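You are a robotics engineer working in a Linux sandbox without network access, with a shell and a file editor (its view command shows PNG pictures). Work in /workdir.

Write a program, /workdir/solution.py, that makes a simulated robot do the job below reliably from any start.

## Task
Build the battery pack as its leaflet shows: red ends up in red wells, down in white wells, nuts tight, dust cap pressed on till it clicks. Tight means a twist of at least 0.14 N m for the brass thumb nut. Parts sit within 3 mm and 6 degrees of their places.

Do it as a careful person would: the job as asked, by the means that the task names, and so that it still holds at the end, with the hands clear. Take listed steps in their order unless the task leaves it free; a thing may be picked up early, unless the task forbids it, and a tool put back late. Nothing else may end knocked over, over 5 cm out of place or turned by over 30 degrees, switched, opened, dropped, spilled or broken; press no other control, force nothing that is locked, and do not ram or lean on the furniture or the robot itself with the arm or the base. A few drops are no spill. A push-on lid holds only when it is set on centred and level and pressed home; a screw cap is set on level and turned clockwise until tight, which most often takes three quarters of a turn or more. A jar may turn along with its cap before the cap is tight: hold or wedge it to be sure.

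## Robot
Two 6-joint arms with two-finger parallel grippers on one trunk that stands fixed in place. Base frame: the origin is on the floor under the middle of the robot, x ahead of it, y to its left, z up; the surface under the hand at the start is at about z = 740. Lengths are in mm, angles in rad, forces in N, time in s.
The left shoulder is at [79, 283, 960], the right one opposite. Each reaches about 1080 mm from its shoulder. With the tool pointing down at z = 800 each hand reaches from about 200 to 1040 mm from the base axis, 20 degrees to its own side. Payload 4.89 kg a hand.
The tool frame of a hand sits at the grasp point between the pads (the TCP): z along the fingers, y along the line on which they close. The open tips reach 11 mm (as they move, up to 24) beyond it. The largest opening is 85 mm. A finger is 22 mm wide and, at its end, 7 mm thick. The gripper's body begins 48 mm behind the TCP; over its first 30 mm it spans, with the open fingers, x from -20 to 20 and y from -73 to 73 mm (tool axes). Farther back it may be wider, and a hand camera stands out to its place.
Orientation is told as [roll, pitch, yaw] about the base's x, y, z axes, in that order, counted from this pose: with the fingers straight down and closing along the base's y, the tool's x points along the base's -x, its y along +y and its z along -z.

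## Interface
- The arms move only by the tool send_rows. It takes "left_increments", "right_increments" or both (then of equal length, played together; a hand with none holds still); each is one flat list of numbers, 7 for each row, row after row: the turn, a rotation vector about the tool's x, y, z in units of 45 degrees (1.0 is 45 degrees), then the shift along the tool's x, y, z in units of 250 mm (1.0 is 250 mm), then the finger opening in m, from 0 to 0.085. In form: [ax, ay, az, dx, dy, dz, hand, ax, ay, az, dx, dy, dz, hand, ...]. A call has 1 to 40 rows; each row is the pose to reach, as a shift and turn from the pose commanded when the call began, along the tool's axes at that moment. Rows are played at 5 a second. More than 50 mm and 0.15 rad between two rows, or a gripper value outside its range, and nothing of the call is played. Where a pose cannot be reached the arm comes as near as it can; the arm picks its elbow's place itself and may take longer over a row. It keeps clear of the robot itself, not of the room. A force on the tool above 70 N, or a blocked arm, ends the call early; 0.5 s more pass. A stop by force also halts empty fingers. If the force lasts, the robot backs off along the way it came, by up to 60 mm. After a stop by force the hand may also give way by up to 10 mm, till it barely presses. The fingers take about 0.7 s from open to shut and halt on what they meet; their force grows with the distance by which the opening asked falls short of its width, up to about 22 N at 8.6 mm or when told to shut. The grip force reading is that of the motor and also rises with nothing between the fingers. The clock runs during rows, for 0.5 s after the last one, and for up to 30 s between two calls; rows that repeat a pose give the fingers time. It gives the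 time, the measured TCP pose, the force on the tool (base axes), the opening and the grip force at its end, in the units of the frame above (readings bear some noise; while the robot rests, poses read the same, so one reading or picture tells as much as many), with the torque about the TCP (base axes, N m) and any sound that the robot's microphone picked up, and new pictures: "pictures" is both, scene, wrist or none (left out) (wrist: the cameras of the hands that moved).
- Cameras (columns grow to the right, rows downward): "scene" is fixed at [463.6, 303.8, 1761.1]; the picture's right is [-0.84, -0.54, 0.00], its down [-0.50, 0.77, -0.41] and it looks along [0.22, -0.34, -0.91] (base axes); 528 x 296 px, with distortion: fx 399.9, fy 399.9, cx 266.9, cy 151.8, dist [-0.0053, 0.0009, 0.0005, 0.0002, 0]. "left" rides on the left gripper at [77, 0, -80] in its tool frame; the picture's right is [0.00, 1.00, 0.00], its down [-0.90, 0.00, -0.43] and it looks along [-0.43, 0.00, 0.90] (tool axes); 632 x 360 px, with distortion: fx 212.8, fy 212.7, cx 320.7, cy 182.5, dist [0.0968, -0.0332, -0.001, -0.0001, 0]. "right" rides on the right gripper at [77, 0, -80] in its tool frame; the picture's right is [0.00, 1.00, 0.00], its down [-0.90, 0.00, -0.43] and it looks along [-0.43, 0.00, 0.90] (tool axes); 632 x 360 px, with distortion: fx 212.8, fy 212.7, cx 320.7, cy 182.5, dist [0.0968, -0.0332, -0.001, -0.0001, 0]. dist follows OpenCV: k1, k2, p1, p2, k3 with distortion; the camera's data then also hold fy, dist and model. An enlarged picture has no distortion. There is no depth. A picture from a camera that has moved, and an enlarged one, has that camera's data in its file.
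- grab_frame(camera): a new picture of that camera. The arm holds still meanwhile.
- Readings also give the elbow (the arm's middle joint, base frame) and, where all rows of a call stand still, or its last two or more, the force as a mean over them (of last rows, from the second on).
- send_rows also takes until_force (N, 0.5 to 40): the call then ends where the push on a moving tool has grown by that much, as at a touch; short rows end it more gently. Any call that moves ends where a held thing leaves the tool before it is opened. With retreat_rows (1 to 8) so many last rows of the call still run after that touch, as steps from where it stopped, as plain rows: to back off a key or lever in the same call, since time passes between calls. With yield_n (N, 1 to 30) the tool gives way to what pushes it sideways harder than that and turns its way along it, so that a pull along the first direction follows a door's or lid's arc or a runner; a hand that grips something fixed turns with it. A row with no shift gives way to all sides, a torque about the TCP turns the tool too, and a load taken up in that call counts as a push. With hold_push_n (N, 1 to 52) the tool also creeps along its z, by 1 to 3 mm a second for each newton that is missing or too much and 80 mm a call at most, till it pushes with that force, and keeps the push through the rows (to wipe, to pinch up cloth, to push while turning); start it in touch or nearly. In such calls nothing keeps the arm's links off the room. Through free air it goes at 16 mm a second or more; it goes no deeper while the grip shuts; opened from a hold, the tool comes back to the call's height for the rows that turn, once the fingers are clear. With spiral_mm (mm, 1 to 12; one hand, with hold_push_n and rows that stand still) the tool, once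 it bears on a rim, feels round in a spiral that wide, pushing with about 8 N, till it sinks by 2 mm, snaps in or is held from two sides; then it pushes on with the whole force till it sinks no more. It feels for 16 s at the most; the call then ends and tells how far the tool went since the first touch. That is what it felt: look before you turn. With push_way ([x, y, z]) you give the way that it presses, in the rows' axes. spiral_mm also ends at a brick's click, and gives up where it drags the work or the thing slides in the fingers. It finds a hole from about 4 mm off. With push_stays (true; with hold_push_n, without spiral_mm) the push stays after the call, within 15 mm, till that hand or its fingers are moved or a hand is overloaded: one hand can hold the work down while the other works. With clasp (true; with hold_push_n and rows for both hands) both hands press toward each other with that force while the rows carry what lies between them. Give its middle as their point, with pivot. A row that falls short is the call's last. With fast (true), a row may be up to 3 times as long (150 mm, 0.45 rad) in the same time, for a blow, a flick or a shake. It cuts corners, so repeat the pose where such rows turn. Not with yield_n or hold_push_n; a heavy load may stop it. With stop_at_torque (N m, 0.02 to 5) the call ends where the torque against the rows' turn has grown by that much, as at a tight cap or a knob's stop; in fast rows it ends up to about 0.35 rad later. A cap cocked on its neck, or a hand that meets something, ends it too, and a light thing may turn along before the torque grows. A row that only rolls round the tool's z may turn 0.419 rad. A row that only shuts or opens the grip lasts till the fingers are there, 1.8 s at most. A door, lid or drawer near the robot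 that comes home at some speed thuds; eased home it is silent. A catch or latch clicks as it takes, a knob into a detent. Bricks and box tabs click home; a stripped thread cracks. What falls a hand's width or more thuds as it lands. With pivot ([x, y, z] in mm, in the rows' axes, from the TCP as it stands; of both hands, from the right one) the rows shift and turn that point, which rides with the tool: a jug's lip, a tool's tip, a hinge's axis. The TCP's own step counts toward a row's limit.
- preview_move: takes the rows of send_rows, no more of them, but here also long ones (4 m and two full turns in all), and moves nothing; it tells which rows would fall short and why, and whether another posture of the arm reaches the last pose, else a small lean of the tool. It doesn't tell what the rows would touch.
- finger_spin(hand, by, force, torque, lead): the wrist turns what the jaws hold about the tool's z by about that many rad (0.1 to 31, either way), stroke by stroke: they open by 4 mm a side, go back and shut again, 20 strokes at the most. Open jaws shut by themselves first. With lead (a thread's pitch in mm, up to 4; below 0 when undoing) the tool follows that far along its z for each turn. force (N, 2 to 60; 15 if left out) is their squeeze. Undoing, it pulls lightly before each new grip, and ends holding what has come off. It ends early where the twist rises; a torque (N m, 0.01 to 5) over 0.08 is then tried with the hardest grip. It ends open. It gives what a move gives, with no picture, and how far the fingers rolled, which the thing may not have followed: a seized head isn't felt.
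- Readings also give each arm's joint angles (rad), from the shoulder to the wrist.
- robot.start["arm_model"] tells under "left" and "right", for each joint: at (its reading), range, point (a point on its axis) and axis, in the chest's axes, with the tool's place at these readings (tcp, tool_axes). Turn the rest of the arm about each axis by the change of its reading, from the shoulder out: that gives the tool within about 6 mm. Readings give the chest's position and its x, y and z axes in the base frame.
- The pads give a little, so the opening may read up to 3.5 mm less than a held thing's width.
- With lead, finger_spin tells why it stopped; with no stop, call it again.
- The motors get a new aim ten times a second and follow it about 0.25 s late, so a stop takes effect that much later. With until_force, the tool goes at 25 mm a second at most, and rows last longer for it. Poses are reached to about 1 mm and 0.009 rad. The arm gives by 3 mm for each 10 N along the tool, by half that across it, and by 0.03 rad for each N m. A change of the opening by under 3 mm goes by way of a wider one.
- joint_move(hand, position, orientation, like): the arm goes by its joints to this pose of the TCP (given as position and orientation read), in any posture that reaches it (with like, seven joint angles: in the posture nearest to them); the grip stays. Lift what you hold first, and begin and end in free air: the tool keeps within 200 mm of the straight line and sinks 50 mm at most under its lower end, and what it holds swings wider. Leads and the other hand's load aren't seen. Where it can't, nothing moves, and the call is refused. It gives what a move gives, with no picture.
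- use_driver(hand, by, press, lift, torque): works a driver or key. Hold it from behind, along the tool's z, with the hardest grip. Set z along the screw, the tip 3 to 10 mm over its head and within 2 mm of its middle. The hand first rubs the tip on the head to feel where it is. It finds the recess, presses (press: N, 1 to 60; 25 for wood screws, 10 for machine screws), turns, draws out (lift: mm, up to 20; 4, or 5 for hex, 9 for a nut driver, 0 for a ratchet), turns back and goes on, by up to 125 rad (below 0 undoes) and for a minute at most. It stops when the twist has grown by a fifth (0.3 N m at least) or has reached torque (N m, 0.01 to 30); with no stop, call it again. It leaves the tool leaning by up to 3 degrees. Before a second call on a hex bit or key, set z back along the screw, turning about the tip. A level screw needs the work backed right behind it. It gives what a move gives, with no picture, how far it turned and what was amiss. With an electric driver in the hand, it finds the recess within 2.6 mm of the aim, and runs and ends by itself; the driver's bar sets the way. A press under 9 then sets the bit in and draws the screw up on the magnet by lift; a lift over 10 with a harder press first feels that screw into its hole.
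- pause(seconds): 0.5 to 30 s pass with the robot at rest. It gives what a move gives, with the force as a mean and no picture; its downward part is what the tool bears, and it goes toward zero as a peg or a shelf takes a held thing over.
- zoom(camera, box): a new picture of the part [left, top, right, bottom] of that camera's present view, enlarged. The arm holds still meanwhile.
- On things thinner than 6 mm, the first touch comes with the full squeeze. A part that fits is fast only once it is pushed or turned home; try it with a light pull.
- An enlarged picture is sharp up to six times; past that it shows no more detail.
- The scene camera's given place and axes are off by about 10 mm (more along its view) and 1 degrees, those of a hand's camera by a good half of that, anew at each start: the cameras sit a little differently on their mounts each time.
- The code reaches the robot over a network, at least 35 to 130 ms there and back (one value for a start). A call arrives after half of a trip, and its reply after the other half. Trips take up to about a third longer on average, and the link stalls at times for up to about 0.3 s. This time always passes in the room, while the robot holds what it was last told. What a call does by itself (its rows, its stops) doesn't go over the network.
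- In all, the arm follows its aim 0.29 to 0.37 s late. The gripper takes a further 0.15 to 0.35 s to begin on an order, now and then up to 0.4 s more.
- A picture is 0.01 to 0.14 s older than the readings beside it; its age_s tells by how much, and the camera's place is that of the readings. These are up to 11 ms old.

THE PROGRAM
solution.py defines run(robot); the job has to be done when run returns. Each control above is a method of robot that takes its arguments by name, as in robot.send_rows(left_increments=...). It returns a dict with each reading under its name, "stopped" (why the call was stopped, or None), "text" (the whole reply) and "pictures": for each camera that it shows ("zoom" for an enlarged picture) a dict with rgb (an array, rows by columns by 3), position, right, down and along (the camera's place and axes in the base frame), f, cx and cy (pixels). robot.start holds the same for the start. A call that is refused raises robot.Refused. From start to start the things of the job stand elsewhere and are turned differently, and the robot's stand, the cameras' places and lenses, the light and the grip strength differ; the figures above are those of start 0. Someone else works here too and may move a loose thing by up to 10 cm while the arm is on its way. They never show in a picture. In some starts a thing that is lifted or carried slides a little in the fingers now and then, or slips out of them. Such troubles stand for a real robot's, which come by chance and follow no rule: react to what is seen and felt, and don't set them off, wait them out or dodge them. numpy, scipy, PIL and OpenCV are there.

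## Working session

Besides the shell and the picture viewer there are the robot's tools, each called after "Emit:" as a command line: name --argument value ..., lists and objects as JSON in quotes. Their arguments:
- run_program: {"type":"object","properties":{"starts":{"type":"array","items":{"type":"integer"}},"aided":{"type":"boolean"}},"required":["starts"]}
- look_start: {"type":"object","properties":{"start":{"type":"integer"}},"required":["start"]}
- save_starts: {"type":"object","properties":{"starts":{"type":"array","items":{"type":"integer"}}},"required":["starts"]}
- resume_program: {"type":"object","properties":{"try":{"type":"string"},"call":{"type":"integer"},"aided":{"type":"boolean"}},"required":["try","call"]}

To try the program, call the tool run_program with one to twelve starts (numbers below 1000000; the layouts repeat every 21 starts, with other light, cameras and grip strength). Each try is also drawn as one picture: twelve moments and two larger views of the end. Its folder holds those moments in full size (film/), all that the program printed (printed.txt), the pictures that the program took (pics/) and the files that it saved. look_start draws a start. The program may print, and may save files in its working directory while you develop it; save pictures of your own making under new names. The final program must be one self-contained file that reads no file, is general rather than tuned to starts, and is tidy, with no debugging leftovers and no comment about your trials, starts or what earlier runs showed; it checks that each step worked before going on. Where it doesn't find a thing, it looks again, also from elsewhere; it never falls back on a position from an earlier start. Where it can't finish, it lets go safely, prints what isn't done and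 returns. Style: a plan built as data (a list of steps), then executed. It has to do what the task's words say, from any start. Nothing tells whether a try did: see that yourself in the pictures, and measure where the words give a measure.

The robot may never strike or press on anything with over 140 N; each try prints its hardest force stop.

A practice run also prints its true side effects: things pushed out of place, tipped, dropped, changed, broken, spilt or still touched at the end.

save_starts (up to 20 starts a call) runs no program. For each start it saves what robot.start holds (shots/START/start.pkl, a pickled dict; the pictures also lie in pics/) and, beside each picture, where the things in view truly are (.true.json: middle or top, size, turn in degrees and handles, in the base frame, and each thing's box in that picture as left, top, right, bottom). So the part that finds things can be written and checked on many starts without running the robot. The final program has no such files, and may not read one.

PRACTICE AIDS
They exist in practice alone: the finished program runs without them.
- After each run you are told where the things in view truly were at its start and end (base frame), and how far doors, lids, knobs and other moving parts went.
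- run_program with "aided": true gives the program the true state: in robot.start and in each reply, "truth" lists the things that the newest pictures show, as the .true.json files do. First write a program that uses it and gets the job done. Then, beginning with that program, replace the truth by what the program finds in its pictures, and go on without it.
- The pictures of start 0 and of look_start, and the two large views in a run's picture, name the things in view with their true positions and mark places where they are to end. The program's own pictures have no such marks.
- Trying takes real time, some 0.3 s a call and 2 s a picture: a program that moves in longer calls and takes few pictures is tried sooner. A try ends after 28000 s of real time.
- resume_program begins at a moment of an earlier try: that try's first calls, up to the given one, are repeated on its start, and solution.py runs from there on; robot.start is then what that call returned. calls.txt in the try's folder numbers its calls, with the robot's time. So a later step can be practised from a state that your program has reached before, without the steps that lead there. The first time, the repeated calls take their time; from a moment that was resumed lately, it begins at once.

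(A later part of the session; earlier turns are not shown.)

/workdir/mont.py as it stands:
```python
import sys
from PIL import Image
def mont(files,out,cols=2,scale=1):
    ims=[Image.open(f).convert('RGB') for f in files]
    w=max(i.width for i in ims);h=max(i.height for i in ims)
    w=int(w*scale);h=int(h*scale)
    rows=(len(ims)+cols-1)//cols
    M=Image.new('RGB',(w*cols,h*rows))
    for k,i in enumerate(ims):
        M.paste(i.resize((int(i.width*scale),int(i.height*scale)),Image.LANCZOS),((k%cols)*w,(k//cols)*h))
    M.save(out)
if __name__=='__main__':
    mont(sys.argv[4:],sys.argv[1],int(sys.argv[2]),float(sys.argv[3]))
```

Emit:
run_program --starts '[0]' --aided true

```text
start 0: the program ran to its end; ended at 85 s after 69 calls; force stops 0; side effects: none; picture: runs/003_start0/film.png
truly, at the start (base frame, mm): pack case middle [592.0, -43.0, 793.0], turned -91.0 degrees; purple cell middle [705.0, 77.0, 775.0], turned 111.0 degrees; purple cell middle [647.0, 202.0, 780.0], turned -40.0 degrees; purple cell middle [921.0, 244.0, 775.0], turned -111.0 degrees; purple cell middle [699.0, 254.0, 780.0], turned 60.0 degrees; purple cell middle [804.0, -11.0, 775.0], turned 31.0 degrees; purple cell middle [699.0, -34.0, 775.0], turned 39.0 degrees; green monitor board middle [857.0, 269.0, 777.0], turned -85.0 degrees; white sleeve middle [761.0, 32.0, 756.0], turned 12.0 degrees; white sleeve middle [800.0, 97.0, 756.0], turned -84.0 degrees; orange cell grid middle [718.0, -152.0, 744.0], turned -103.0 degrees; blue contact board middle [744.0, -332.0, 744.0], turned 40.0 degrees; grey pack lid middle [590.0, -225.0, 748.0], turned 33.0 degrees; brass thumb nut middle [854.0, -117.0, 746.0], turned 68.0 degrees; brass thumb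 nut middle [615.0, -323.0, 746.0], turned 56.0 degrees; red dust cap middle [681.0, 34.0, 747.0], turned 137.0 degrees
truly, at the end (base frame, mm): pack case middle [592.0, -43.0, 793.0], turned -91.0 degrees; purple cell middle [705.0, 77.0, 775.0], turned 111.0 degrees; purple cell middle [647.0, 202.0, 780.0], turned -40.0 degrees; purple cell middle [921.0, 244.0, 775.0], turned -111.0 degrees; purple cell middle [699.0, 254.0, 780.0], turned 60.0 degrees; purple cell middle [804.0, -11.0, 775.0], turned 31.0 degrees; purple cell middle [699.0, -34.0, 775.0], turned 39.0 degrees; green monitor board middle [857.0, 269.0, 777.0], turned -85.0 degrees; white sleeve middle [761.0, 32.0, 756.0], turned 12.0 degrees; white sleeve middle [800.0, 97.0, 756.0], turned -84.0 degrees; orange cell grid middle [718.0, -152.0, 744.0], turned -103.0 degrees; blue contact board middle [744.0, -332.0, 744.0], turned 40.0 degrees; grey pack lid middle [590.0, -225.0, 748.0], turned 33.0 degrees; brass thumb nut middle [854.0, -117.0, 746.0], turned 68.0 degrees; brass thumb nut middle [615.0, -323.0, 746.0], turned 56.0 degrees; red dust cap middle [681.0, 34.0, 747.0], turned 137.0 degrees
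.98
go 6 err [-0.1 -0.1 -0.9] [0. 0. 0.] None 50.8 1.68
zoom sleeve [279, 55, 362, 102] ['stopped', 'text', '7.74 times; it has an f, cx and cy of its own', 'truth', 'pictures'] 1.09
go 3 err [ 0.1 -0.6  0. ] [0. 0. 0.] None 52.7 0.95
zoom sleeve [281, 188, 360, 233] ['stopped', 'text', '7.97 times; it has an f, cx and cy of its own', 'truth', 'pictures'] 0.92
go 6 err [-0.8  1.  -1. ] [0. 0. 0.] None 55.2 1.87
zoom board [250, 40, 388, 119] ['stopped', 'text', '4.66 times; it has an f, cx and cy of its own', 'truth', 'pictures'] 0.99
go 4 err [-0.4  0.2  0.8] [0. 0. 0.] None 57.4 1.17
zoom board [254, 199, 386, 274] ['stopped', 'text', '4.83 times; it has an f, cx and cy of its own', 'truth', 'pictures'] 1.3
go 11 err [ 1.43 -0.46  0.1 ] [-0.0022 -0.0028  0.003 ] None 60.9 2.13
zoom board [249, 154, 394, 237] ['stopped', 'text', '4.32 times; it has an f, cx and cy of its own', 'truth', 'pictures'] 0.95
go 11 err [-0.4  0.   1.2] [ 0.004  0.005 -0.004] None 64.4 2.09
zoom cell [252, 39, 390, 117] ['stopped', 'text', '4.66 times; it has an f, cx and cy of its own', 'truth', 'pictures'] 1.37
go 3 err [ 0.3 -0.5  0. ] [-0.002  0.002  0.003] None 66.3 1.17
zoom cell [252, 181, 389, 259] ['stopped', 'text', '4.63 times; it has an f, cx and cy of its own', 'truth', 'pictures'] 0.97
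go 4 err [ 0.3 -0.1 -1. ] [ 0.     0.    -0.004] None 68.5 1.12
zoom celld [251, 38, 390, 117] ['stopped', 'text', '4.63 times; it has an f, cx and cy of its own', 'truth', 'pictures'] 0.97
go 3 err [-0.6  0.2 -0.2] [-0.002 -0.005  0.007] None 70.4 1.01
zoom celld [252, 183, 389, 261] ['stopped', 'text', '4.63 times; it has an f, cx and cy of its own', 'truth', 'pictures'] 1.38
go 6 err [1.2 0.8 1.5] [ 0.003 -0.003 -0.003] None 72.9 1.5
zoom case [222, 22, 418, 133] ['stopped', 'text', '3.30 times; it has an f, cx and cy of its own', 'truth', 'pictures'] 1.08
go 11 err [ 0.1  -0.44 -0.4 ] [-0.0021  0.0009 -0.001 ] None 76.4 2.16
zoom case [190, 72, 450, 220] ['stopped', 'text', '2.46 times; it has an f, cx and cy of its own', 'truth', 'pictures'] 1.43
go 11 err [0.1 0.5 0.1] [-0.004  0.001  0.004] None 79.9 2.22
zoom case [209, 127, 430, 253] ['stopped', 'text', '2.86 times; it has an f, cx and cy of its own', 'truth', 'pictures'] 1.01
go 6 err [-0.5  1.4 -1.8] [ 0.005  0.007 -0.005] None 82.0 1.3
go 3 err [-0.6  0.2  0. ] [-0.001 -0.007  0.   ] None 84.3 1.41
zoom shut [214, 193, 427, 314] ['stopped', 'text', '3.03 times; it has an f, cx and cy of its own', 'truth', 'pictures'] 0.77
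```

```bash
cd /workdir; cat runs/002*/printed.txt | cut -c1-170 | head -100; ls runs/002*/
```

```text
cat: 'runs/002*/printed.txt': No such file or directory
ls: cannot access 'runs/002*/': No such file or directory
```

```bash
cd /workdir; ls runs runs/003*/; head -40 runs/003*/printed.txt | cut -c1-120; python3 - <<'EOF'
import pickle
from PIL import Image
L=pickle.load(open('runs/003_start0/log.pkl','rb'))
import os; os.makedirs('v/e1',exist_ok=True)
for i,e in enumerate(L):
    Image.fromarray(e['pic']['rgb']).save(f'v/e1/{i:02d}.png'); print(i,e['name'],e['side'],end='; ')
EOF
python3 mont.py v/a.png 3 1 v/e1/0[0-8].png;  python3 mont.py v/b.png 3 1 v/e1/09.png v/e1/1[0-7].png; python3 mont.py v/c.png 3 1 v/e1/1[89].png v/e1/2[0-8].png v/e1/34.png
```

```text
runs:
001_start0
003_start0

runs/003_start0/:
calls.txt
film
film.png
log.pkl
pics
printed.txt
solution.py
go 4 err [-0.6  0.6 -0.7] [0.003 0.    0.   ] None 1.6 1.02
go 5 err [ 1.2 -0.1  0.3] [0. 0. 0.] None 3.9 1.46
zoom case [222, 21, 419, 133] ['stopped', 'text', '3.28 times; it has an f, cx and cy of its own', 'truth', 'pictures'] 
time_s: 3.9
left_position: [674.2, 371.9, 1023.3]
left_orientation: [0.0, 0.0, 0.0]
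left_contact_force: [-0.7, 0.7, 0.5]
left_mean force: [-0.3, -0.03, -0.02]
left_ft_torque: [-0.01, 0.01, -0.01]
left_finger_gap: 85.3
left_finger_force: 0.0
left_joint angles: [-0.141, 0.293, 0.0, 1.539, 1.833, 1.571, -0.141]
left_elbow: [181.0, 432.0, 1366.3]
right_position: [670.2, -43.1, 886.3]
right_orientation: [0.0, 0.0, 0.0]
right_contact_force: [-0.3, -0.5, 0.1]
right_mean force: [0.8, 0.49, -0.24]
right_ft_torque: [-0.01, 0.01, -0.03]
right_finger_gap: 85.3
right_finger_force: 0.0
right_joint angles: [0.365, 0.637, 0.0, 1.391, 2.028, 1.571, 0.365]
right_elbow: [295.1, -320.4, 1302.6]
right joints allow a turn about the tool's z of: [2.618, -3.316]
chest position: [0.1, -0.1, 959.9]
chest axes: [[1.0, 0.0, -0.0001], [0.0, 1.0, 0.0], [0.0001, 0.0, 1.0]]
go 3 err [-0.2  0.   0.5] [0. 0. 0.] None 6.0 0.92
zoom case [210, 127, 430, 253] ['stopped', 'text', '2.86 times; it has an f, cx and cy of its own', 'truth', 'pictures']
go 11 err [-0.1  -0.26  0.4 ] [-0.001   0.0001  0.004 ] None 9.4 1.78
zoom case [190, 72, 450, 220] ['stopped', 'text', '2.46 times; it has an f, cx and cy of its own', 'truth', 'pictures'] 
go 11 err [-0.1  0.1 -0.5] [ 0.002  0.001 -0.002] None 13.0 1.69
zoom case [226, 77, 415, 185] ['stopped', 'text', '3.38 times; it has an f, cx and cy of its own', 'truth', 'pictures'] 
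go 11 err [-0.2   0.06  1.  ] [-0.0029 -0.0012 -0.004 ] None 16.5 1.99
zoom case [191, 72, 450, 220] ['stopped', 'text', '2.46 times; it has an f, cx and cy of its own', 'truth', 'pictures'] 
go 7 err [ 0.22  0.94 -0.45] [-0.0006 -0.0008  0.002 ] None 19.2 2.0
zoom case [209, 82, 430, 208] ['stopped', 'text', '2.88 times; it has an f, cx and cy of its own', 'truth', 'pictures'] 
go 8 err [ 0.18 -0.4  -0.88] [0.    0.001 0.001] None 22.1 1.64
zoom case [200, 69, 441, 207] ['stopped', 'text', '2.64 times; it has an f, cx and cy of its own', 'truth', 'pictures'] 
go 4 err [ 0.57 -0.88  1.1 ] [-0.0019  0.0005  0.0001] None 24.2 1.24
zoom orange cell grid [232, 27, 409, 128] ['stopped', 'text', '3.64 times; it has an f, cx and cy of its own', 'truth', 
go 4 err [-0.77  0.18 -0.4 ] [ 0.0015 -0.0024  0.0001] None 26.3 1.34
0 survey right; 1 case right; 2 casew right; 3 case right; 4 case right; 5 case right; 6 case right; 7 case right; 8 case right; 9 orange cell grid right; 10 orange cell grid right; 11 blue contact board right; 12 blue contact board right; 13 grey pack lid right; 14 grey pack lid right; 15 conn right; 16 nut right; 17 nut right; 18 cap left; 19 cap left; 20 sleeve left; 21 sleeve left; 22 board left; 23 board left; 24 board left; 25 cell left; 26 cell left; 27 celld left; 28 celld left; 29 case left; 30 case left; 31 case left; 32 survey left; 33 shut left; 34 shut left; 
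```

View /workdir/v/a.png

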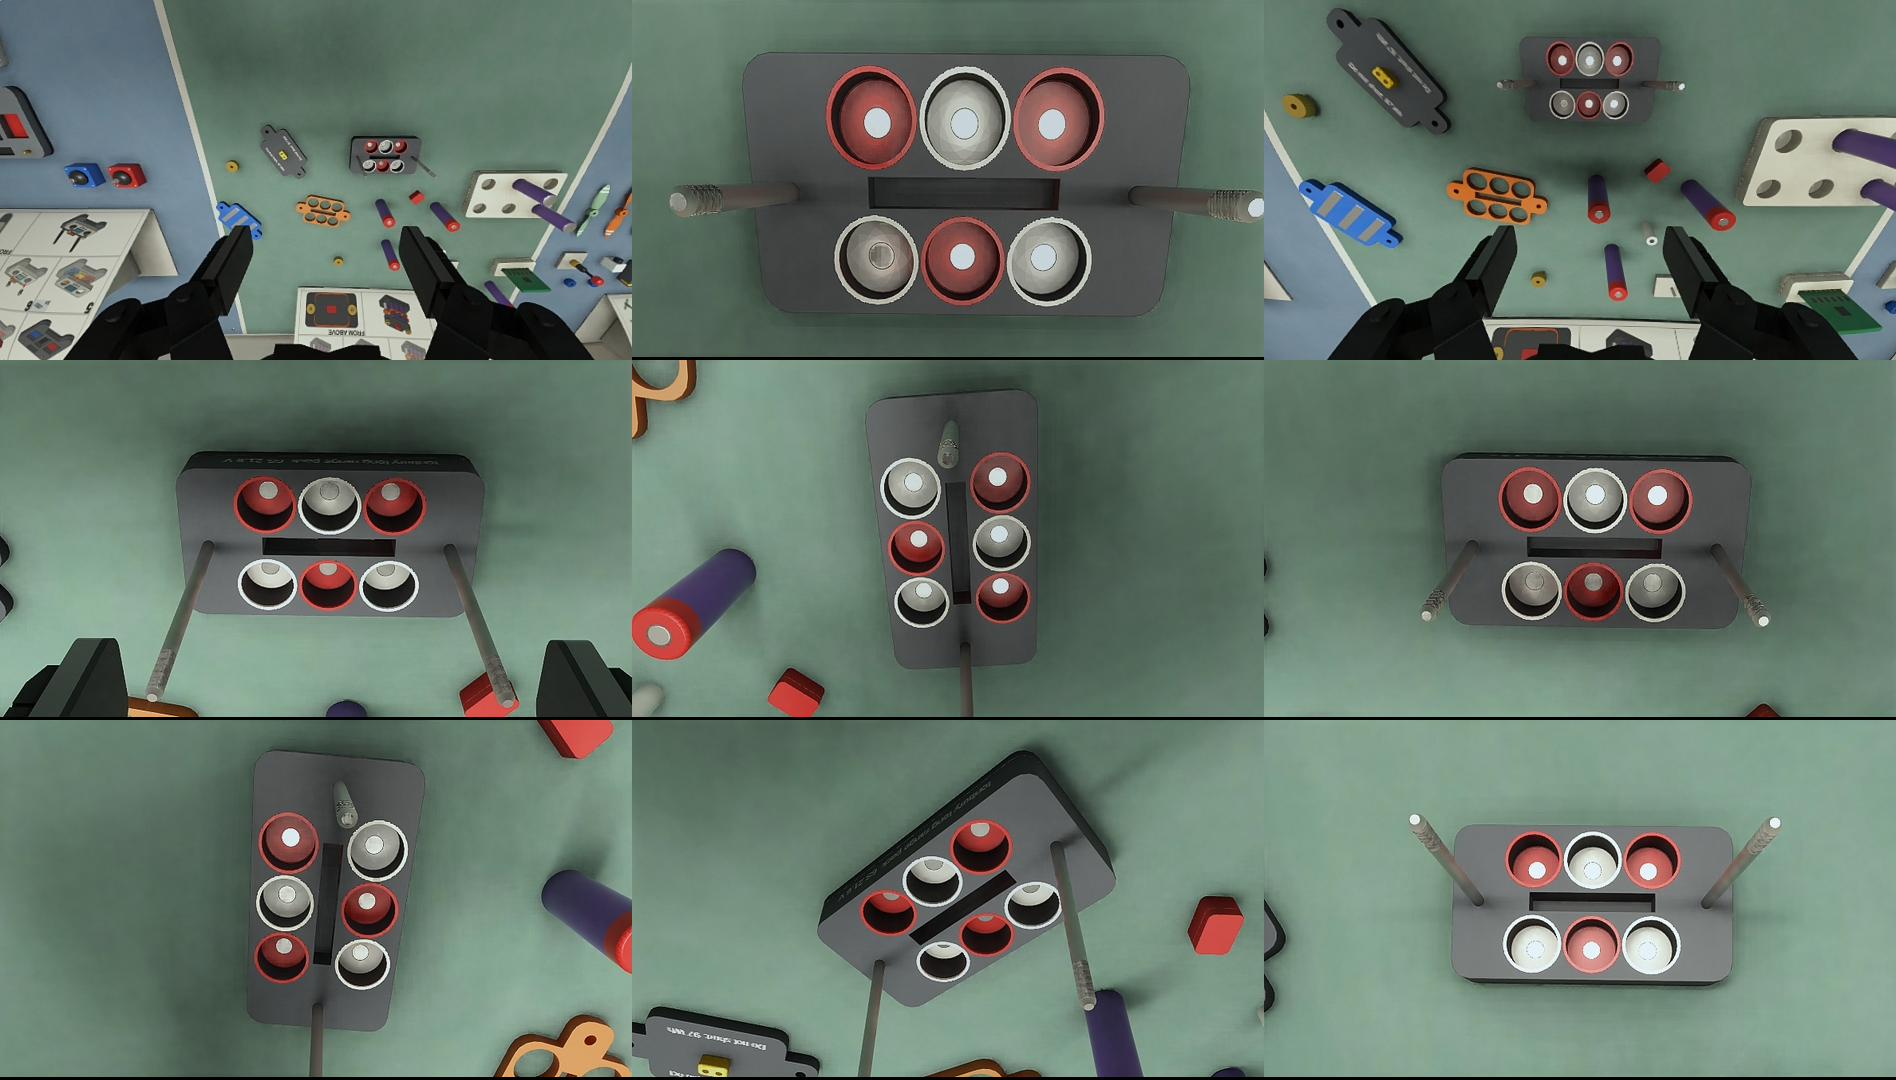

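View /workdir/v/b.png

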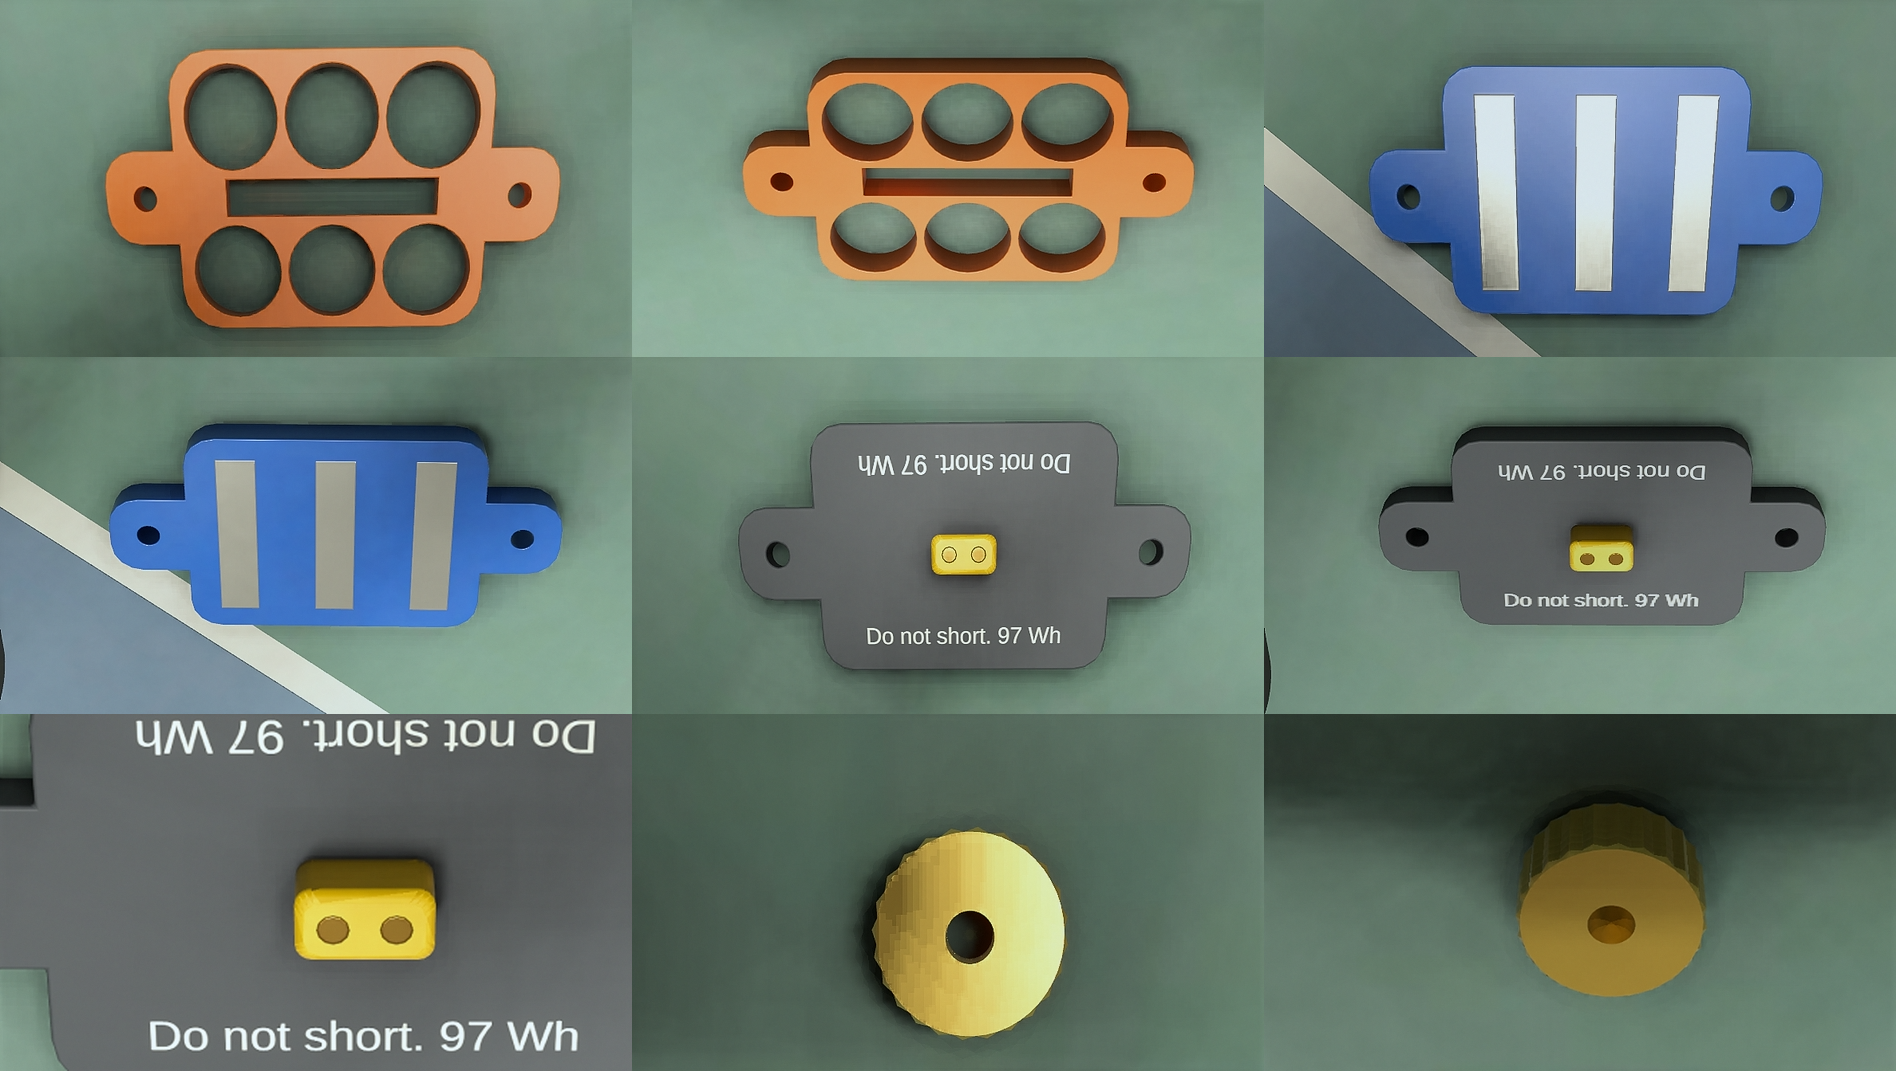

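View /workdir/v/c.png

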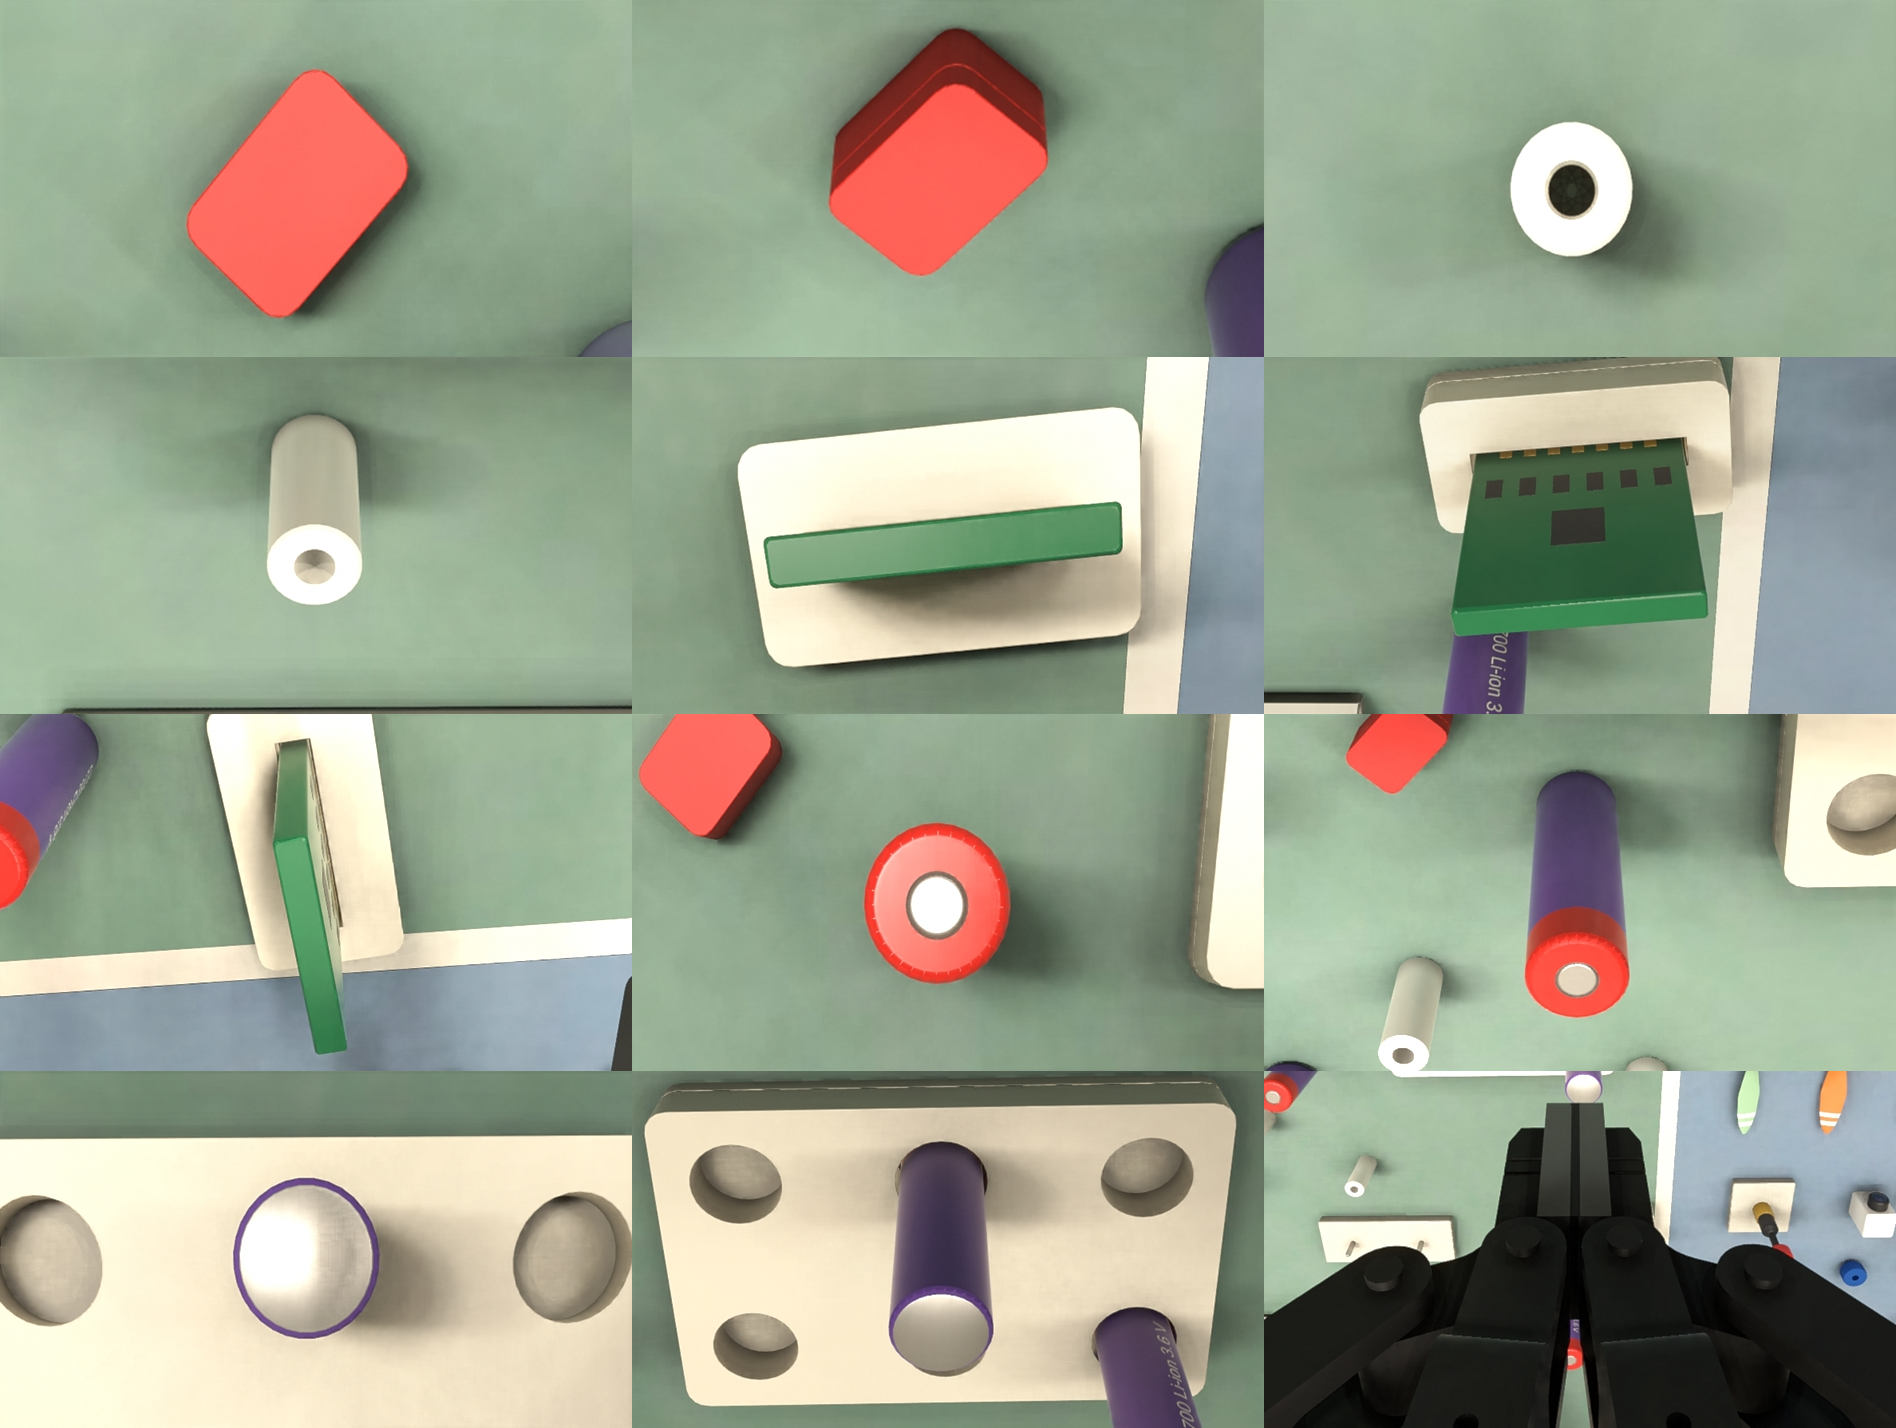

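```bash
cd /workdir; python3 - <<'EOF'
import pickle,numpy as np
from scipy.spatial.transform import Rotation as Rot
L=pickle.load(open('runs/003_start0/log.pkl','rb'))
A0=np.array([[0,1,0],[-.9025,0,-.4308],[-.4308,0,.9025]]).T
for e in L:
    p=e['pic']; A=np.array([p['right'],p['down'],p['along']]).T
    print(e['name'][:6],e['side'][0],np.round(e['R'].T@(p['position']-e['p']),2),np.round(Rot.from_matrix(e['R'].T@A@A0.T).as_rotvec()*1000,1),np.round(Rot.from_matrix(e['R']@np.diag([-1,1,-1])).as_euler('xyz'),3),p['f'],p['cx'],p['cy'],p['rgb'].shape,e.get('box'),p['age_s'])
for s in range(10):
    d=pickle.load(open(f'shots/{s}/start.pkl','rb'))
    print([{k:v for k,v in d['pictures'][c].items() if k in('f','fy','cx','cy','dist')} for c in('left','right')])
EOF
```

```text
survey r [ 7.71e+01 -4.00e-02 -7.92e+01] [-0.7 -0.5  1.4] [-0.003  0.     0.   ] 212.8 320.7 182.5 (360, 632, 3) None 0.024
case r [ 77.1  -0.4 -78.9] [0.8 0.1 1.3] [0. 0. 0.] 698.4 316.5 511.9 (357, 632, 3) [222, 21, 419, 133] 0.022
casew r [ 77.1  -0.3 -78.9] [ 0.8 -0.   1.4] [0. 0. 0.] 212.8 320.7 182.5 (360, 632, 3) None 0.038
case r [ 77.2   0.3 -79. ] [0.8 0.2 1.3] [0. 0. 0.] 608.5 317.7 157.5 (357, 632, 3) [210, 127, 430, 253] 0.049
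case r [ 76.88   0.55 -79.08] [0.2 0.1 1.5] [ 0.000e+00 -1.000e-03  1.496e+00] 523.4 317.4 265.5 (357, 632, 3) [190, 72, 450, 220] 0.032
case r [ 77.02   0.3  -79.38] [ 1.  -0.5  0.4] [-0.002 -0.001  0.002] 719.1 316.5 348.9 (357, 632, 3) [226, 77, 415, 185] 0.035
case r [ 76.86  -0.25 -79.07] [-0.2  1.1  0.5] [-1.000e-03  3.000e-03 -1.496e+00] 523.4 316.3 265.5 (357, 632, 3) [191, 72, 450, 220] 0.042
case r [ 7.703e+01  2.000e-02 -7.943e+01] [ 1.2  0.5 -0.1] [ 0.    -0.349 -0.702] 613.4 319.0 284.0 (357, 632, 3) [209, 82, 430, 208] 0.048
case r [ 7.682e+01 -3.000e-02 -7.931e+01] [ 0.8 -0.5  1.4] [-0.     0.499 -0.001] 562.7 316.4 292.8 (357, 632, 3) [200, 69, 441, 207] 0.044
orange r [ 76.97   0.14 -79.  ] [-0.4 -0.7  0.3] [ 0.002  0.    -0.227] 775.5 316.5 548.1 (357, 632, 3) [232, 27, 409, 128] 0.031
orange r [ 77.1    0.13 -78.95] [ 0.4 -0.6  0. ] [-0.002  0.002 -0.227] 1020.1 316.9 -1.8 (357, 632, 3) [254, 183, 387, 258] 0.02
blue c r [ 77.46   0.35 -79.36] [-0.6 -0.8  0.3] [-0.002 -0.002 -0.871] 771.4 311.5 546.1 (357, 632, 3) [233, 27, 411, 128] 0.051
blue c r [ 77.06  -0.2  -78.95] [ 0.6 -0.4  1.3] [ 0.002  0.002 -0.871] 1025.4 323.8 -7.4 (357, 632, 3) [253, 184, 385, 259] 0.05
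grey p r [ 76.88   0.17 -78.95] [ 0.3 -0.7  0.1] [ 0.003  0.002 -0.997] 771.0 321.6 542.4 (357, 632, 3) [230, 28, 408, 129] 0.042
grey p r [ 77.    -0.27 -79.38] [ 0.3 -0.1  0.9] [ 0.002 -0.001 -0.997] 1010.5 321.3 7.1 (357, 632, 3) [253, 181, 386, 257] 0.052
conn r [ 77.25  -0.16 -79.2 ] [ 0.  -1.6  0.5] [ 0.002  0.    -0.997] 2171.8 323.2 26.0 (357, 632, 3) [289, 180, 351, 215] 0.051
nut r [ 77.16   0.09 -79.26] [-0.2  0.1  1.4] [-0.004  0.007  0.004] 1094.1 317.0 690.9 (357, 632, 3) [258, 44, 383, 116] 0.037
nut r [ 77.1    0.19 -79.2 ] [ 1.4 -0.   0.9] [0.002 0.    0.003] 1421.4 327.2 -116.3 (357, 632, 3) [272, 200, 366, 254] 0.038
cap l [ 76.3   0.1 -78.6] [ 1.1 -0.   1.3] [0. 0. 0.] 1730.4 309.4 1004.0 (357, 632, 3) [282, 56, 361, 101] 0.03
cap l [ 76.4   0.  -78.7] [ 1. -0.  1.] [0. 0. 0.] 2207.8 328.5 -54.1 (357, 632, 3) [289, 188, 350, 222] 0.03
sleeve l [ 76.6  -0.3 -78.4] [1.1 0.2 1.5] [0. 0. 0.] 1646.7 317.2 963.8 (357, 632, 3) [279, 55, 362, 102] 0.025
sleeve l [ 76.5  -0.1 -78.5] [ 1.2 -0.1  1.1] [0. 0. 0.] 1695.5 317.6 -43.6 (357, 632, 3) [281, 188, 360, 233] 0.026
board l [ 76.6  -0.4 -78.6] [ 0.9 -0.   1.1] [0. 0. 0.] 991.1 323.6 644.1 (357, 632, 3) [250, 40, 388, 119] 0.037
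board l [ 76.1  -0.3 -78.5] [1.  0.1 1.1] [0. 0. 0.] 1028.7 319.2 -79.1 (357, 632, 3) [254, 199, 386, 274] 0.023
board l [ 77.02  -0.26 -78.56] [1.2 1.9 1.1] [ 0.003 -0.002  1.497] 919.2 312.5 122.9 (357, 632, 3) [249, 154, 394, 237] 0.023
cell l [ 76.51   0.19 -78.38] [0.7 0.6 1.1] [-0.004 -0.005  0.004] 992.4 314.5 651.5 (357, 632, 3) [252, 39, 390, 117] 0.039
cell l [ 76.44  -0.17 -78.45] [0.8 1.5 2. ] [ 0.002 -0.002 -0.003] 985.2 316.9 6.9 (357, 632, 3) [252, 181, 389, 259] 0.04
celld l [ 76.5   -0.09 -78.8 ] [0.5 0.1 1.6] [0.    0.    0.004] 985.0 316.9 650.3 (357, 632, 3) [251, 38, 390, 117] 0.016
celld l [ 7.660e+01  2.000e-02 -7.892e+01] [1.9 0.7 0.1] [ 0.002  0.005 -0.007] 986.3 316.9 -2.4 (357, 632, 3) [252, 183, 389, 261] 0.017
case l [ 76.54  -0.21 -78.67] [ 1.6 -0.1  0.6] [-0.003  0.003  0.003] 701.7 318.0 512.0 (357, 632, 3) [222, 22, 418, 133] 0.048
case l [ 76.93   0.49 -78.35] [-1.2 -1.3  1.4] [ 1.000e-03  2.000e-03 -1.499e+00] 523.4 317.4 265.5 (357, 632, 3) [190, 72, 450, 220] 0.018
case l [ 76.52  -0.39 -78.68] [ 1.4 -1.2 -0.1] [ 0.004 -0.001 -0.004] 608.5 319.0 157.5 (357, 632, 3) [209, 127, 430, 253] 0.044
survey l [ 76.05  -0.31 -78.53] [0.2 0.8 1.2] [-0.005 -0.007  0.005] 212.8 320.7 182.5 (360, 632, 3) None 0.03
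shut l [ 76.55  -0.22 -78.37] [-0.   0.7  1.6] [0.001 0.007 0.   ] 212.8 320.7 182.5 (360, 632, 3) None 0.043
shut l [ 76.55  -0.22 -78.37] [-0.   0.6  1.6] [0.001 0.007 0.   ] 644.9 316.4 -30.8 (357, 632, 3) [214, 193, 427, 314] 0.045
[{'f': 212.8, 'cx': 320.7, 'cy': 182.5, 'fy': 212.7, 'dist': array([ 0.0968, -0.0332, -0.001 , -0.0001,  0.    ])}, {'f': 212.8, 'cx': 320.7, 'cy': 182.5, 'fy': 212.7, 'dist': array([ 0.0968, -0.0332, -0.001 , -0.0001,  0.    ])}]
[{'f': 212.8, 'cx': 320.7, 'cy': 182.5, 'fy': 212.7, 'dist': array([ 0.0968, -0.0332, -0.001 , -0.0001,  0.    ])}, {'f': 212.8, 'cx': 320.7, 'cy': 182.5, 'fy': 212.7, 'dist': array([ 0.0968, -0.0332, -0.001 , -0.0001,  0.    ])}]
[{'f': 212.8, 'cx': 320.7, 'cy': 182.5, 'fy': 212.7, 'dist': array([ 0.0968, -0.0332, -0.001 , -0.0001,  0.    ])}, {'f': 212.8, 'cx': 320.7, 'cy': 182.5, 'fy': 212.7, 'dist': array([ 0.0968, -0.0332, -0.001 , -0.0001,  0.    ])}]
[{'f': 212.8, 'cx': 320.7, 'cy': 182.5, 'fy': 212.7, 'dist': array([ 0.0968, -0.0332, -0.001 , -0.0001,  0.    ])}, {'f': 212.8, 'cx': 320.7, 'cy': 182.5, 'fy': 212.7, 'dist': array([ 0.0968, -0.0332, -0.001 , -0.0001,  0.    ])}]
[{'f': 212.8, 'cx': 320.7, 'cy': 182.5, 'fy': 212.7, 'dist': array([ 0.0968, -0.0332, -0.001 , -0.0001,  0.    ])}, {'f': 212.8, 'cx': 320.7, 'cy': 182.5, 'fy': 212.7, 'dist': array([ 0.0968, -0.0332, -0.001 , -0.0001,  0.    ])}]
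[{'f': 212.8, 'cx': 320.7, 'cy': 182.5, 'fy': 212.7, 'dist': array([ 0.0968, -0.0332, -0.001 , -0.0001,  0.    ])}, {'f': 212.8, 'cx': 320.7, 'cy': 182.5, 'fy': 212.7, 'dist': array([ 0.0968, -0.0332, -0.001 , -0.0001,  0.    ])}]
[{'f': 212.8, 'cx': 320.7, 'cy': 182.5, 'fy': 212.7, 'dist': array([ 0.0968, -0.0332, -0.001 , -0.0001,  0.    ])}, {'f': 212.8, 'cx': 320.7, 'cy': 182.5, 'fy': 212.7, 'dist': array([ 0.0968, -0.0332, -0.001 , -0.0001,  0.    ])}]
[{'f': 212.8, 'cx': 320.7, 'cy': 182.5, 'fy': 212.7, 'dist': array([ 0.0968, -0.0332, -0.001 , -0.0001,  0.    ])}, {'f': 212.8, 'cx': 320.7, 'cy': 182.5, 'fy': 212.7, 'dist': array([ 0.0968, -0.0332, -0.001 , -0.0001,  0.    ])}]
[{'f': 212.8, 'cx': 320.7, 'cy': 182.5, 'fy': 212.7, 'dist': array([ 0.0968, -0.0332, -0.001 , -0.0001,  0.    ])}, {'f': 212.8, 'cx': 320.7, 'cy': 182.5, 'fy': 212.7, 'dist': array([ 0.0968, -0.0332, -0.001 , -0.0001,  0.    ])}]
[{'f': 212.8, 'cx': 320.7, 'cy': 182.5, 'fy': 212.7, 'dist': array([ 0.0968, -0.0332, -0.001 , -0.0001,  0.    ])}, {'f': 212.8, 'cx': 320.7, 'cy': 182.5, 'fy': 212.7, 'dist': array([ 0.0968, -0.0332, -0.001 , -0.0001,  0.    ])}]
```

```bash
cd /workdir; cat > dev/geo.py <<'EOF'
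import pickle,numpy as np,cv2
from scipy.spatial.transform import Rotation as Rot
from scipy.optimize import least_squares
from scipy import ndimage as ni
from PIL import Image
A0=np.array([[0,1,0],[-.9025,0,-.4308],[-.4308,0,.9025]]).T
def rz(a): return Rot.from_rotvec([0,0,a]).as_matrix()
def cam(e,m,src='cam'):
    p=e['pic']
    if src=='cam':
        A=Rot.from_matrix(np.array([p['right'],p['down'],p['along']]).T).as_matrix(); c=np.array(p['position'])
    else:
        A=Rot.from_matrix(e['R']@A0).as_matrix(); c=e['p']+e['R']@[77,0,-79]
    return A@Rot.from_rotvec(m[3:6]/100).as_matrix(), c+A@m[:3]
def proj(e,m,X,src='cam'):
    A,c=cam(e,m,src);p=e['pic'];q=(X-c)@A
    return q[:,:2]/q[:,2:]*p['f']+[p['cx'],p['cy']]
def back(e,m,uv,z):
    A,c=cam(e,m);p=e['pic'];uv=np.atleast_2d(uv).astype(float)
    d=np.c_[(uv-[p['cx'],p['cy']])/p['f'],np.ones(len(uv))]@A.T
    return c+d*((z-c[2])/d[:,2:])
def circ(x,y,z,r,n=36):
    a=np.arange(n)*2*np.pi/n
    return np.c_[x+r*np.cos(a),y+r*np.sin(a),z+0*a],np.c_[-np.sin(a),np.cos(a),0*a]
def seg(a,b,n):
    a=np.array(a,float);b=np.array(b,float);t=(np.arange(n)+.5)/n
    return a+t[:,None]*(b-a),np.tile((b-a)/np.linalg.norm(b-a),(n,1))
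def rect(hx,hy,z,cut,n=16,x=0,y=0):
    return cat([seg((x-hx+cut,y+s*hy,z),(x+hx-cut,y+s*hy,z),n) for s in(1,-1)]+[seg((x+s*hx,y-hy+cut,z),(x+s*hx,y+hy-cut,z),max(3,n//2)) for s in(1,-1)])
def cat(l): return np.vstack([a for a,b in l]),np.vstack([b for a,b in l])
def edges(e,uv,n,R):
    img=e.setdefault('f',cv2.GaussianBlur(e['pic']['rgb'].astype(np.float32),(0,0),.7))
    s=np.arange(-R-1,R+1.01,.5); t=np.c_[-n[:,1],n[:,0]]
    pr=0
    for k in(-1.5,0,1.5):
        P=uv[:,None]+s[None,:,None]*n[:,None]+k*t[:,None]
        pr=pr+cv2.remap(img,P[...,0].astype(np.float32),P[...,1].astype(np.float32),cv2.INTER_LINEAR,borderMode=cv2.BORDER_REPLICATE)/3
    g=np.linalg.norm(pr[:,2:]-pr[:,:-2],axis=2); s=s[1:-1]
    pk=np.zeros_like(g); pk[:,1:-1]=g[:,1:-1]*((g[:,1:-1]>=g[:,2:])&(g[:,1:-1]>=g[:,:-2]))
    i=np.clip(np.argmax(np.sqrt(pk)*np.exp(-.5*(s/(.7*R))**2),1),1,len(s)-2); r=np.arange(len(uv))
    a,b,c=g[r,i-1],g[r,i],g[r,i+1]
    d=s[i]+.5*np.clip(.5*(a-c)/np.minimum(a-2*b+c,-1e-6),-1,1)
    H,W=img.shape[:2]
    ok=(pk[r,i]>6)&(uv[:,0]>3)&(uv[:,0]<W-4)&(uv[:,1]>3)&(uv[:,1]<H-4)
    return d,ok
def fit(views,model,P,free,Rs,src='cam',verbose=True):
    """model(P,e)->X,T in world; P dict"""
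    def mount(P,e): return np.array([P[e['side'][0]+str(k)] for k in range(6)])
    for R in Rs:
        C=[]
        for e in views:
            X,T=model(P,e); uv=proj(e,mount(P,e),X,src); t=proj(e,mount(P,e),X+.1*T,src)-uv; t/=np.linalg.norm(t,axis=1)[:,None]
            n=np.c_[t[:,1],-t[:,0]]; d,ok=edges(e,uv,n,R); C.append((uv+d[:,None]*n,n,ok))
        def res(x,sep=False):
            Q=dict(P);Q.update(zip(free,x))
            o=[((proj(e,mount(Q,e),model(Q,e)[0],src)-m)*n).sum(1)[ok] for e,(m,n,ok) in zip(views,C)]
            return o if sep else np.concatenate(o)
        r=least_squares(res,[P[k] for k in free],loss='cauchy',f_scale=max(.4,R/6),max_nfev=15)
        P.update(zip(free,r.x))
    if verbose:
        print({k:round(float(P[k]),2) for k in free}); print(' med',[round(float(np.median(abs(x))),2) for x in res(r.x,True)])
    return P
def draw(views,model,P,out,cols=3):
    ims=[]
    for e in views:
        im=e['pic']['rgb'][:357].copy(); m=np.array([P[e['side'][0]+str(k)] for k in range(6)])
        for u,v in proj(e,m,model(P,e)[0]):
            if abs(u)<2000 and abs(v)<2000: cv2.circle(im,(int(round(u*16)),int(round(v*16))),14,(255,0,255),-1,cv2.LINE_AA,4)
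        ims.append(im)
    while len(ims)%cols: ims.append(0*ims[0])
    Image.fromarray(np.vstack([np.hstack(ims[i:i+cols]) for i in range(0,len(ims),cols)])).save(out)
def place(XT,x,y,yaw):
    R=rz(np.radians(yaw)); return XT[0]@R.T+[x,y,740],XT[1]@R.T
EOF
cat > dev/g1.py <<'EOF'
from geo import *
L=pickle.load(open('../runs/003_start0/log.pkl','rb'))
m=np.zeros(6)
# ring middles picked in the montage
pick={1:[(871,117),(965,118),(1059,119),(876,260),(963,260),(1049,261)],3:[(265,504),(330,505),(395,505),(267,584),(328,585),(389,586)],4:[(1000,481),(1002,542),(1003,597),(910,488),(916,547),(922,601)],
5:[(1530,498),(1596,499),(1661,500),(1532,590),(1593,591),(1655,592)],6:[(282,957),(285,902),(288,842),(363,963),(370,909),(378,850)],7:[(888,912),(932,881),(981,846),(943,961),(987,933),(1034,904)],8:[(1533,859),(1593,859),(1653,860),(1532,943),(1591,944),(1651,945)]}
def res(x):
    m=x[:6];o=[]
    X=np.array([[i*x[9],j*x[10],0] for j in(-1,1) for i in(1,0,-1)])@rz(x[8]).T+[x[6],x[7],x[11]]
    for k,v in pick.items():
        o.append((proj(L[k],m,X)-(np.array(v)-[632*(k%3),360*(k//3)])).ravel())
    return np.concatenate(o)
r=least_squares(res,[0]*6+[592,-43,-1.59,25,18,756]);print(np.round(r.x,2),np.round(np.std(r.fun),2))
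P={'r%d'%k:r.x[k] for k in range(6)};P.update({'l%d'%k:0 for k in range(6)})
P.update(x=r.x[6],y=r.x[7],yaw=np.degrees(r.x[8]),pitch=r.x[9],row=r.x[10],h=r.x[11]-740,ri=11.2,ro=12.4,hx=59,hy=33,hc=r.x[11]-740-.5,sx=26.6,sy=4.1,st=48,sr=2.5,sh=107)
def case(P,e):
    l=[circ(i*P['pitch'],j*P['row'],P['h'],r) for i in(-1,0,1) for j in(-1,1) for r in(P['ri'],P['ro'])]
    l+=[rect(P['hx'],P['hy'],P['hc'],9,40),rect(P['sx'],P['sy'],P['hc'],1,20)]
    c=rz(-np.radians(P['yaw']))@(e['pic']['position']-[P['x'],P['y'],740])
    for s in(1,-1):
        d=c[:2]-[s*P['st'],0];d/=np.linalg.norm(d)
        for k in(1,-1):
            q=np.array([s*P['st'],0])+k*P['sr']*np.array([-d[1],d[0]]); l.append(seg((*q,25),(*q,88),30))
    return place(cat(l),P['x'],P['y'],P['yaw'])
V=[L[k] for k in pick]
fr=['r%d'%k for k in range(6)]+'x y yaw pitch row h ri ro hx hy hc sx sy st sr'.split()
fit(V,case,P,fr,[3,2,2,1.5])
fit(V,case,dict(P),fr,[3,2,2,1.5],src='read')
draw(V[:4],case,P,'../v/a.png',2)
pickle.dump(P,open('P.pkl','wb'))
EOF
cd dev; python3 g1.py
```

```text
[-6.7000e-01 -2.7000e-01 -8.8700e+00  2.7000e-01 -1.6500e+00  1.2000e-01
  5.9183e+02 -4.3180e+01 -1.5900e+00  2.5110e+01  1.8090e+01  7.5868e+02] 0.43
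{'r0': -0.66, 'r1': -0.8, 'r2': -9.42, 'r3': 0.17, 'r4': -1.56, 'r5': 0.05, 'x': 591.73, 'y': -43.16, 'yaw': -91.01, 'pitch': 25.04, 'row': 18.01, 'h': 19.27, 'ri': 10.8, 'ro': 12.16, 'hx': 58.84, 'hy': 32.97, 'hc': 19.2, 'sx': 26.56, 'sy': 4.04, 'st': 48.03, 'sr': 2.45}
 med [0.26, 0.16, 0.18, 0.17, 0.31, 0.22, 0.22]
{'r0': -1.26, 'r1': -1.41, 'r2': -9.79, 'r3': -0.29, 'r4': -1.23, 'r5': -0.41, 'x': 592.02, 'y': -43.04, 'yaw': -90.61, 'pitch': 24.97, 'row': 17.96, 'h': 20.16, 'ri': 10.76, 'ro': 12.13, 'hx': 58.84, 'hy': 32.93, 'hc': 20.09, 'sx': 26.48, 'sy': 4.02, 'st': 47.98, 'sr': 2.44}
 med [0.23, 0.21, 0.32, 0.16, 0.21, 0.14, 0.2]
```

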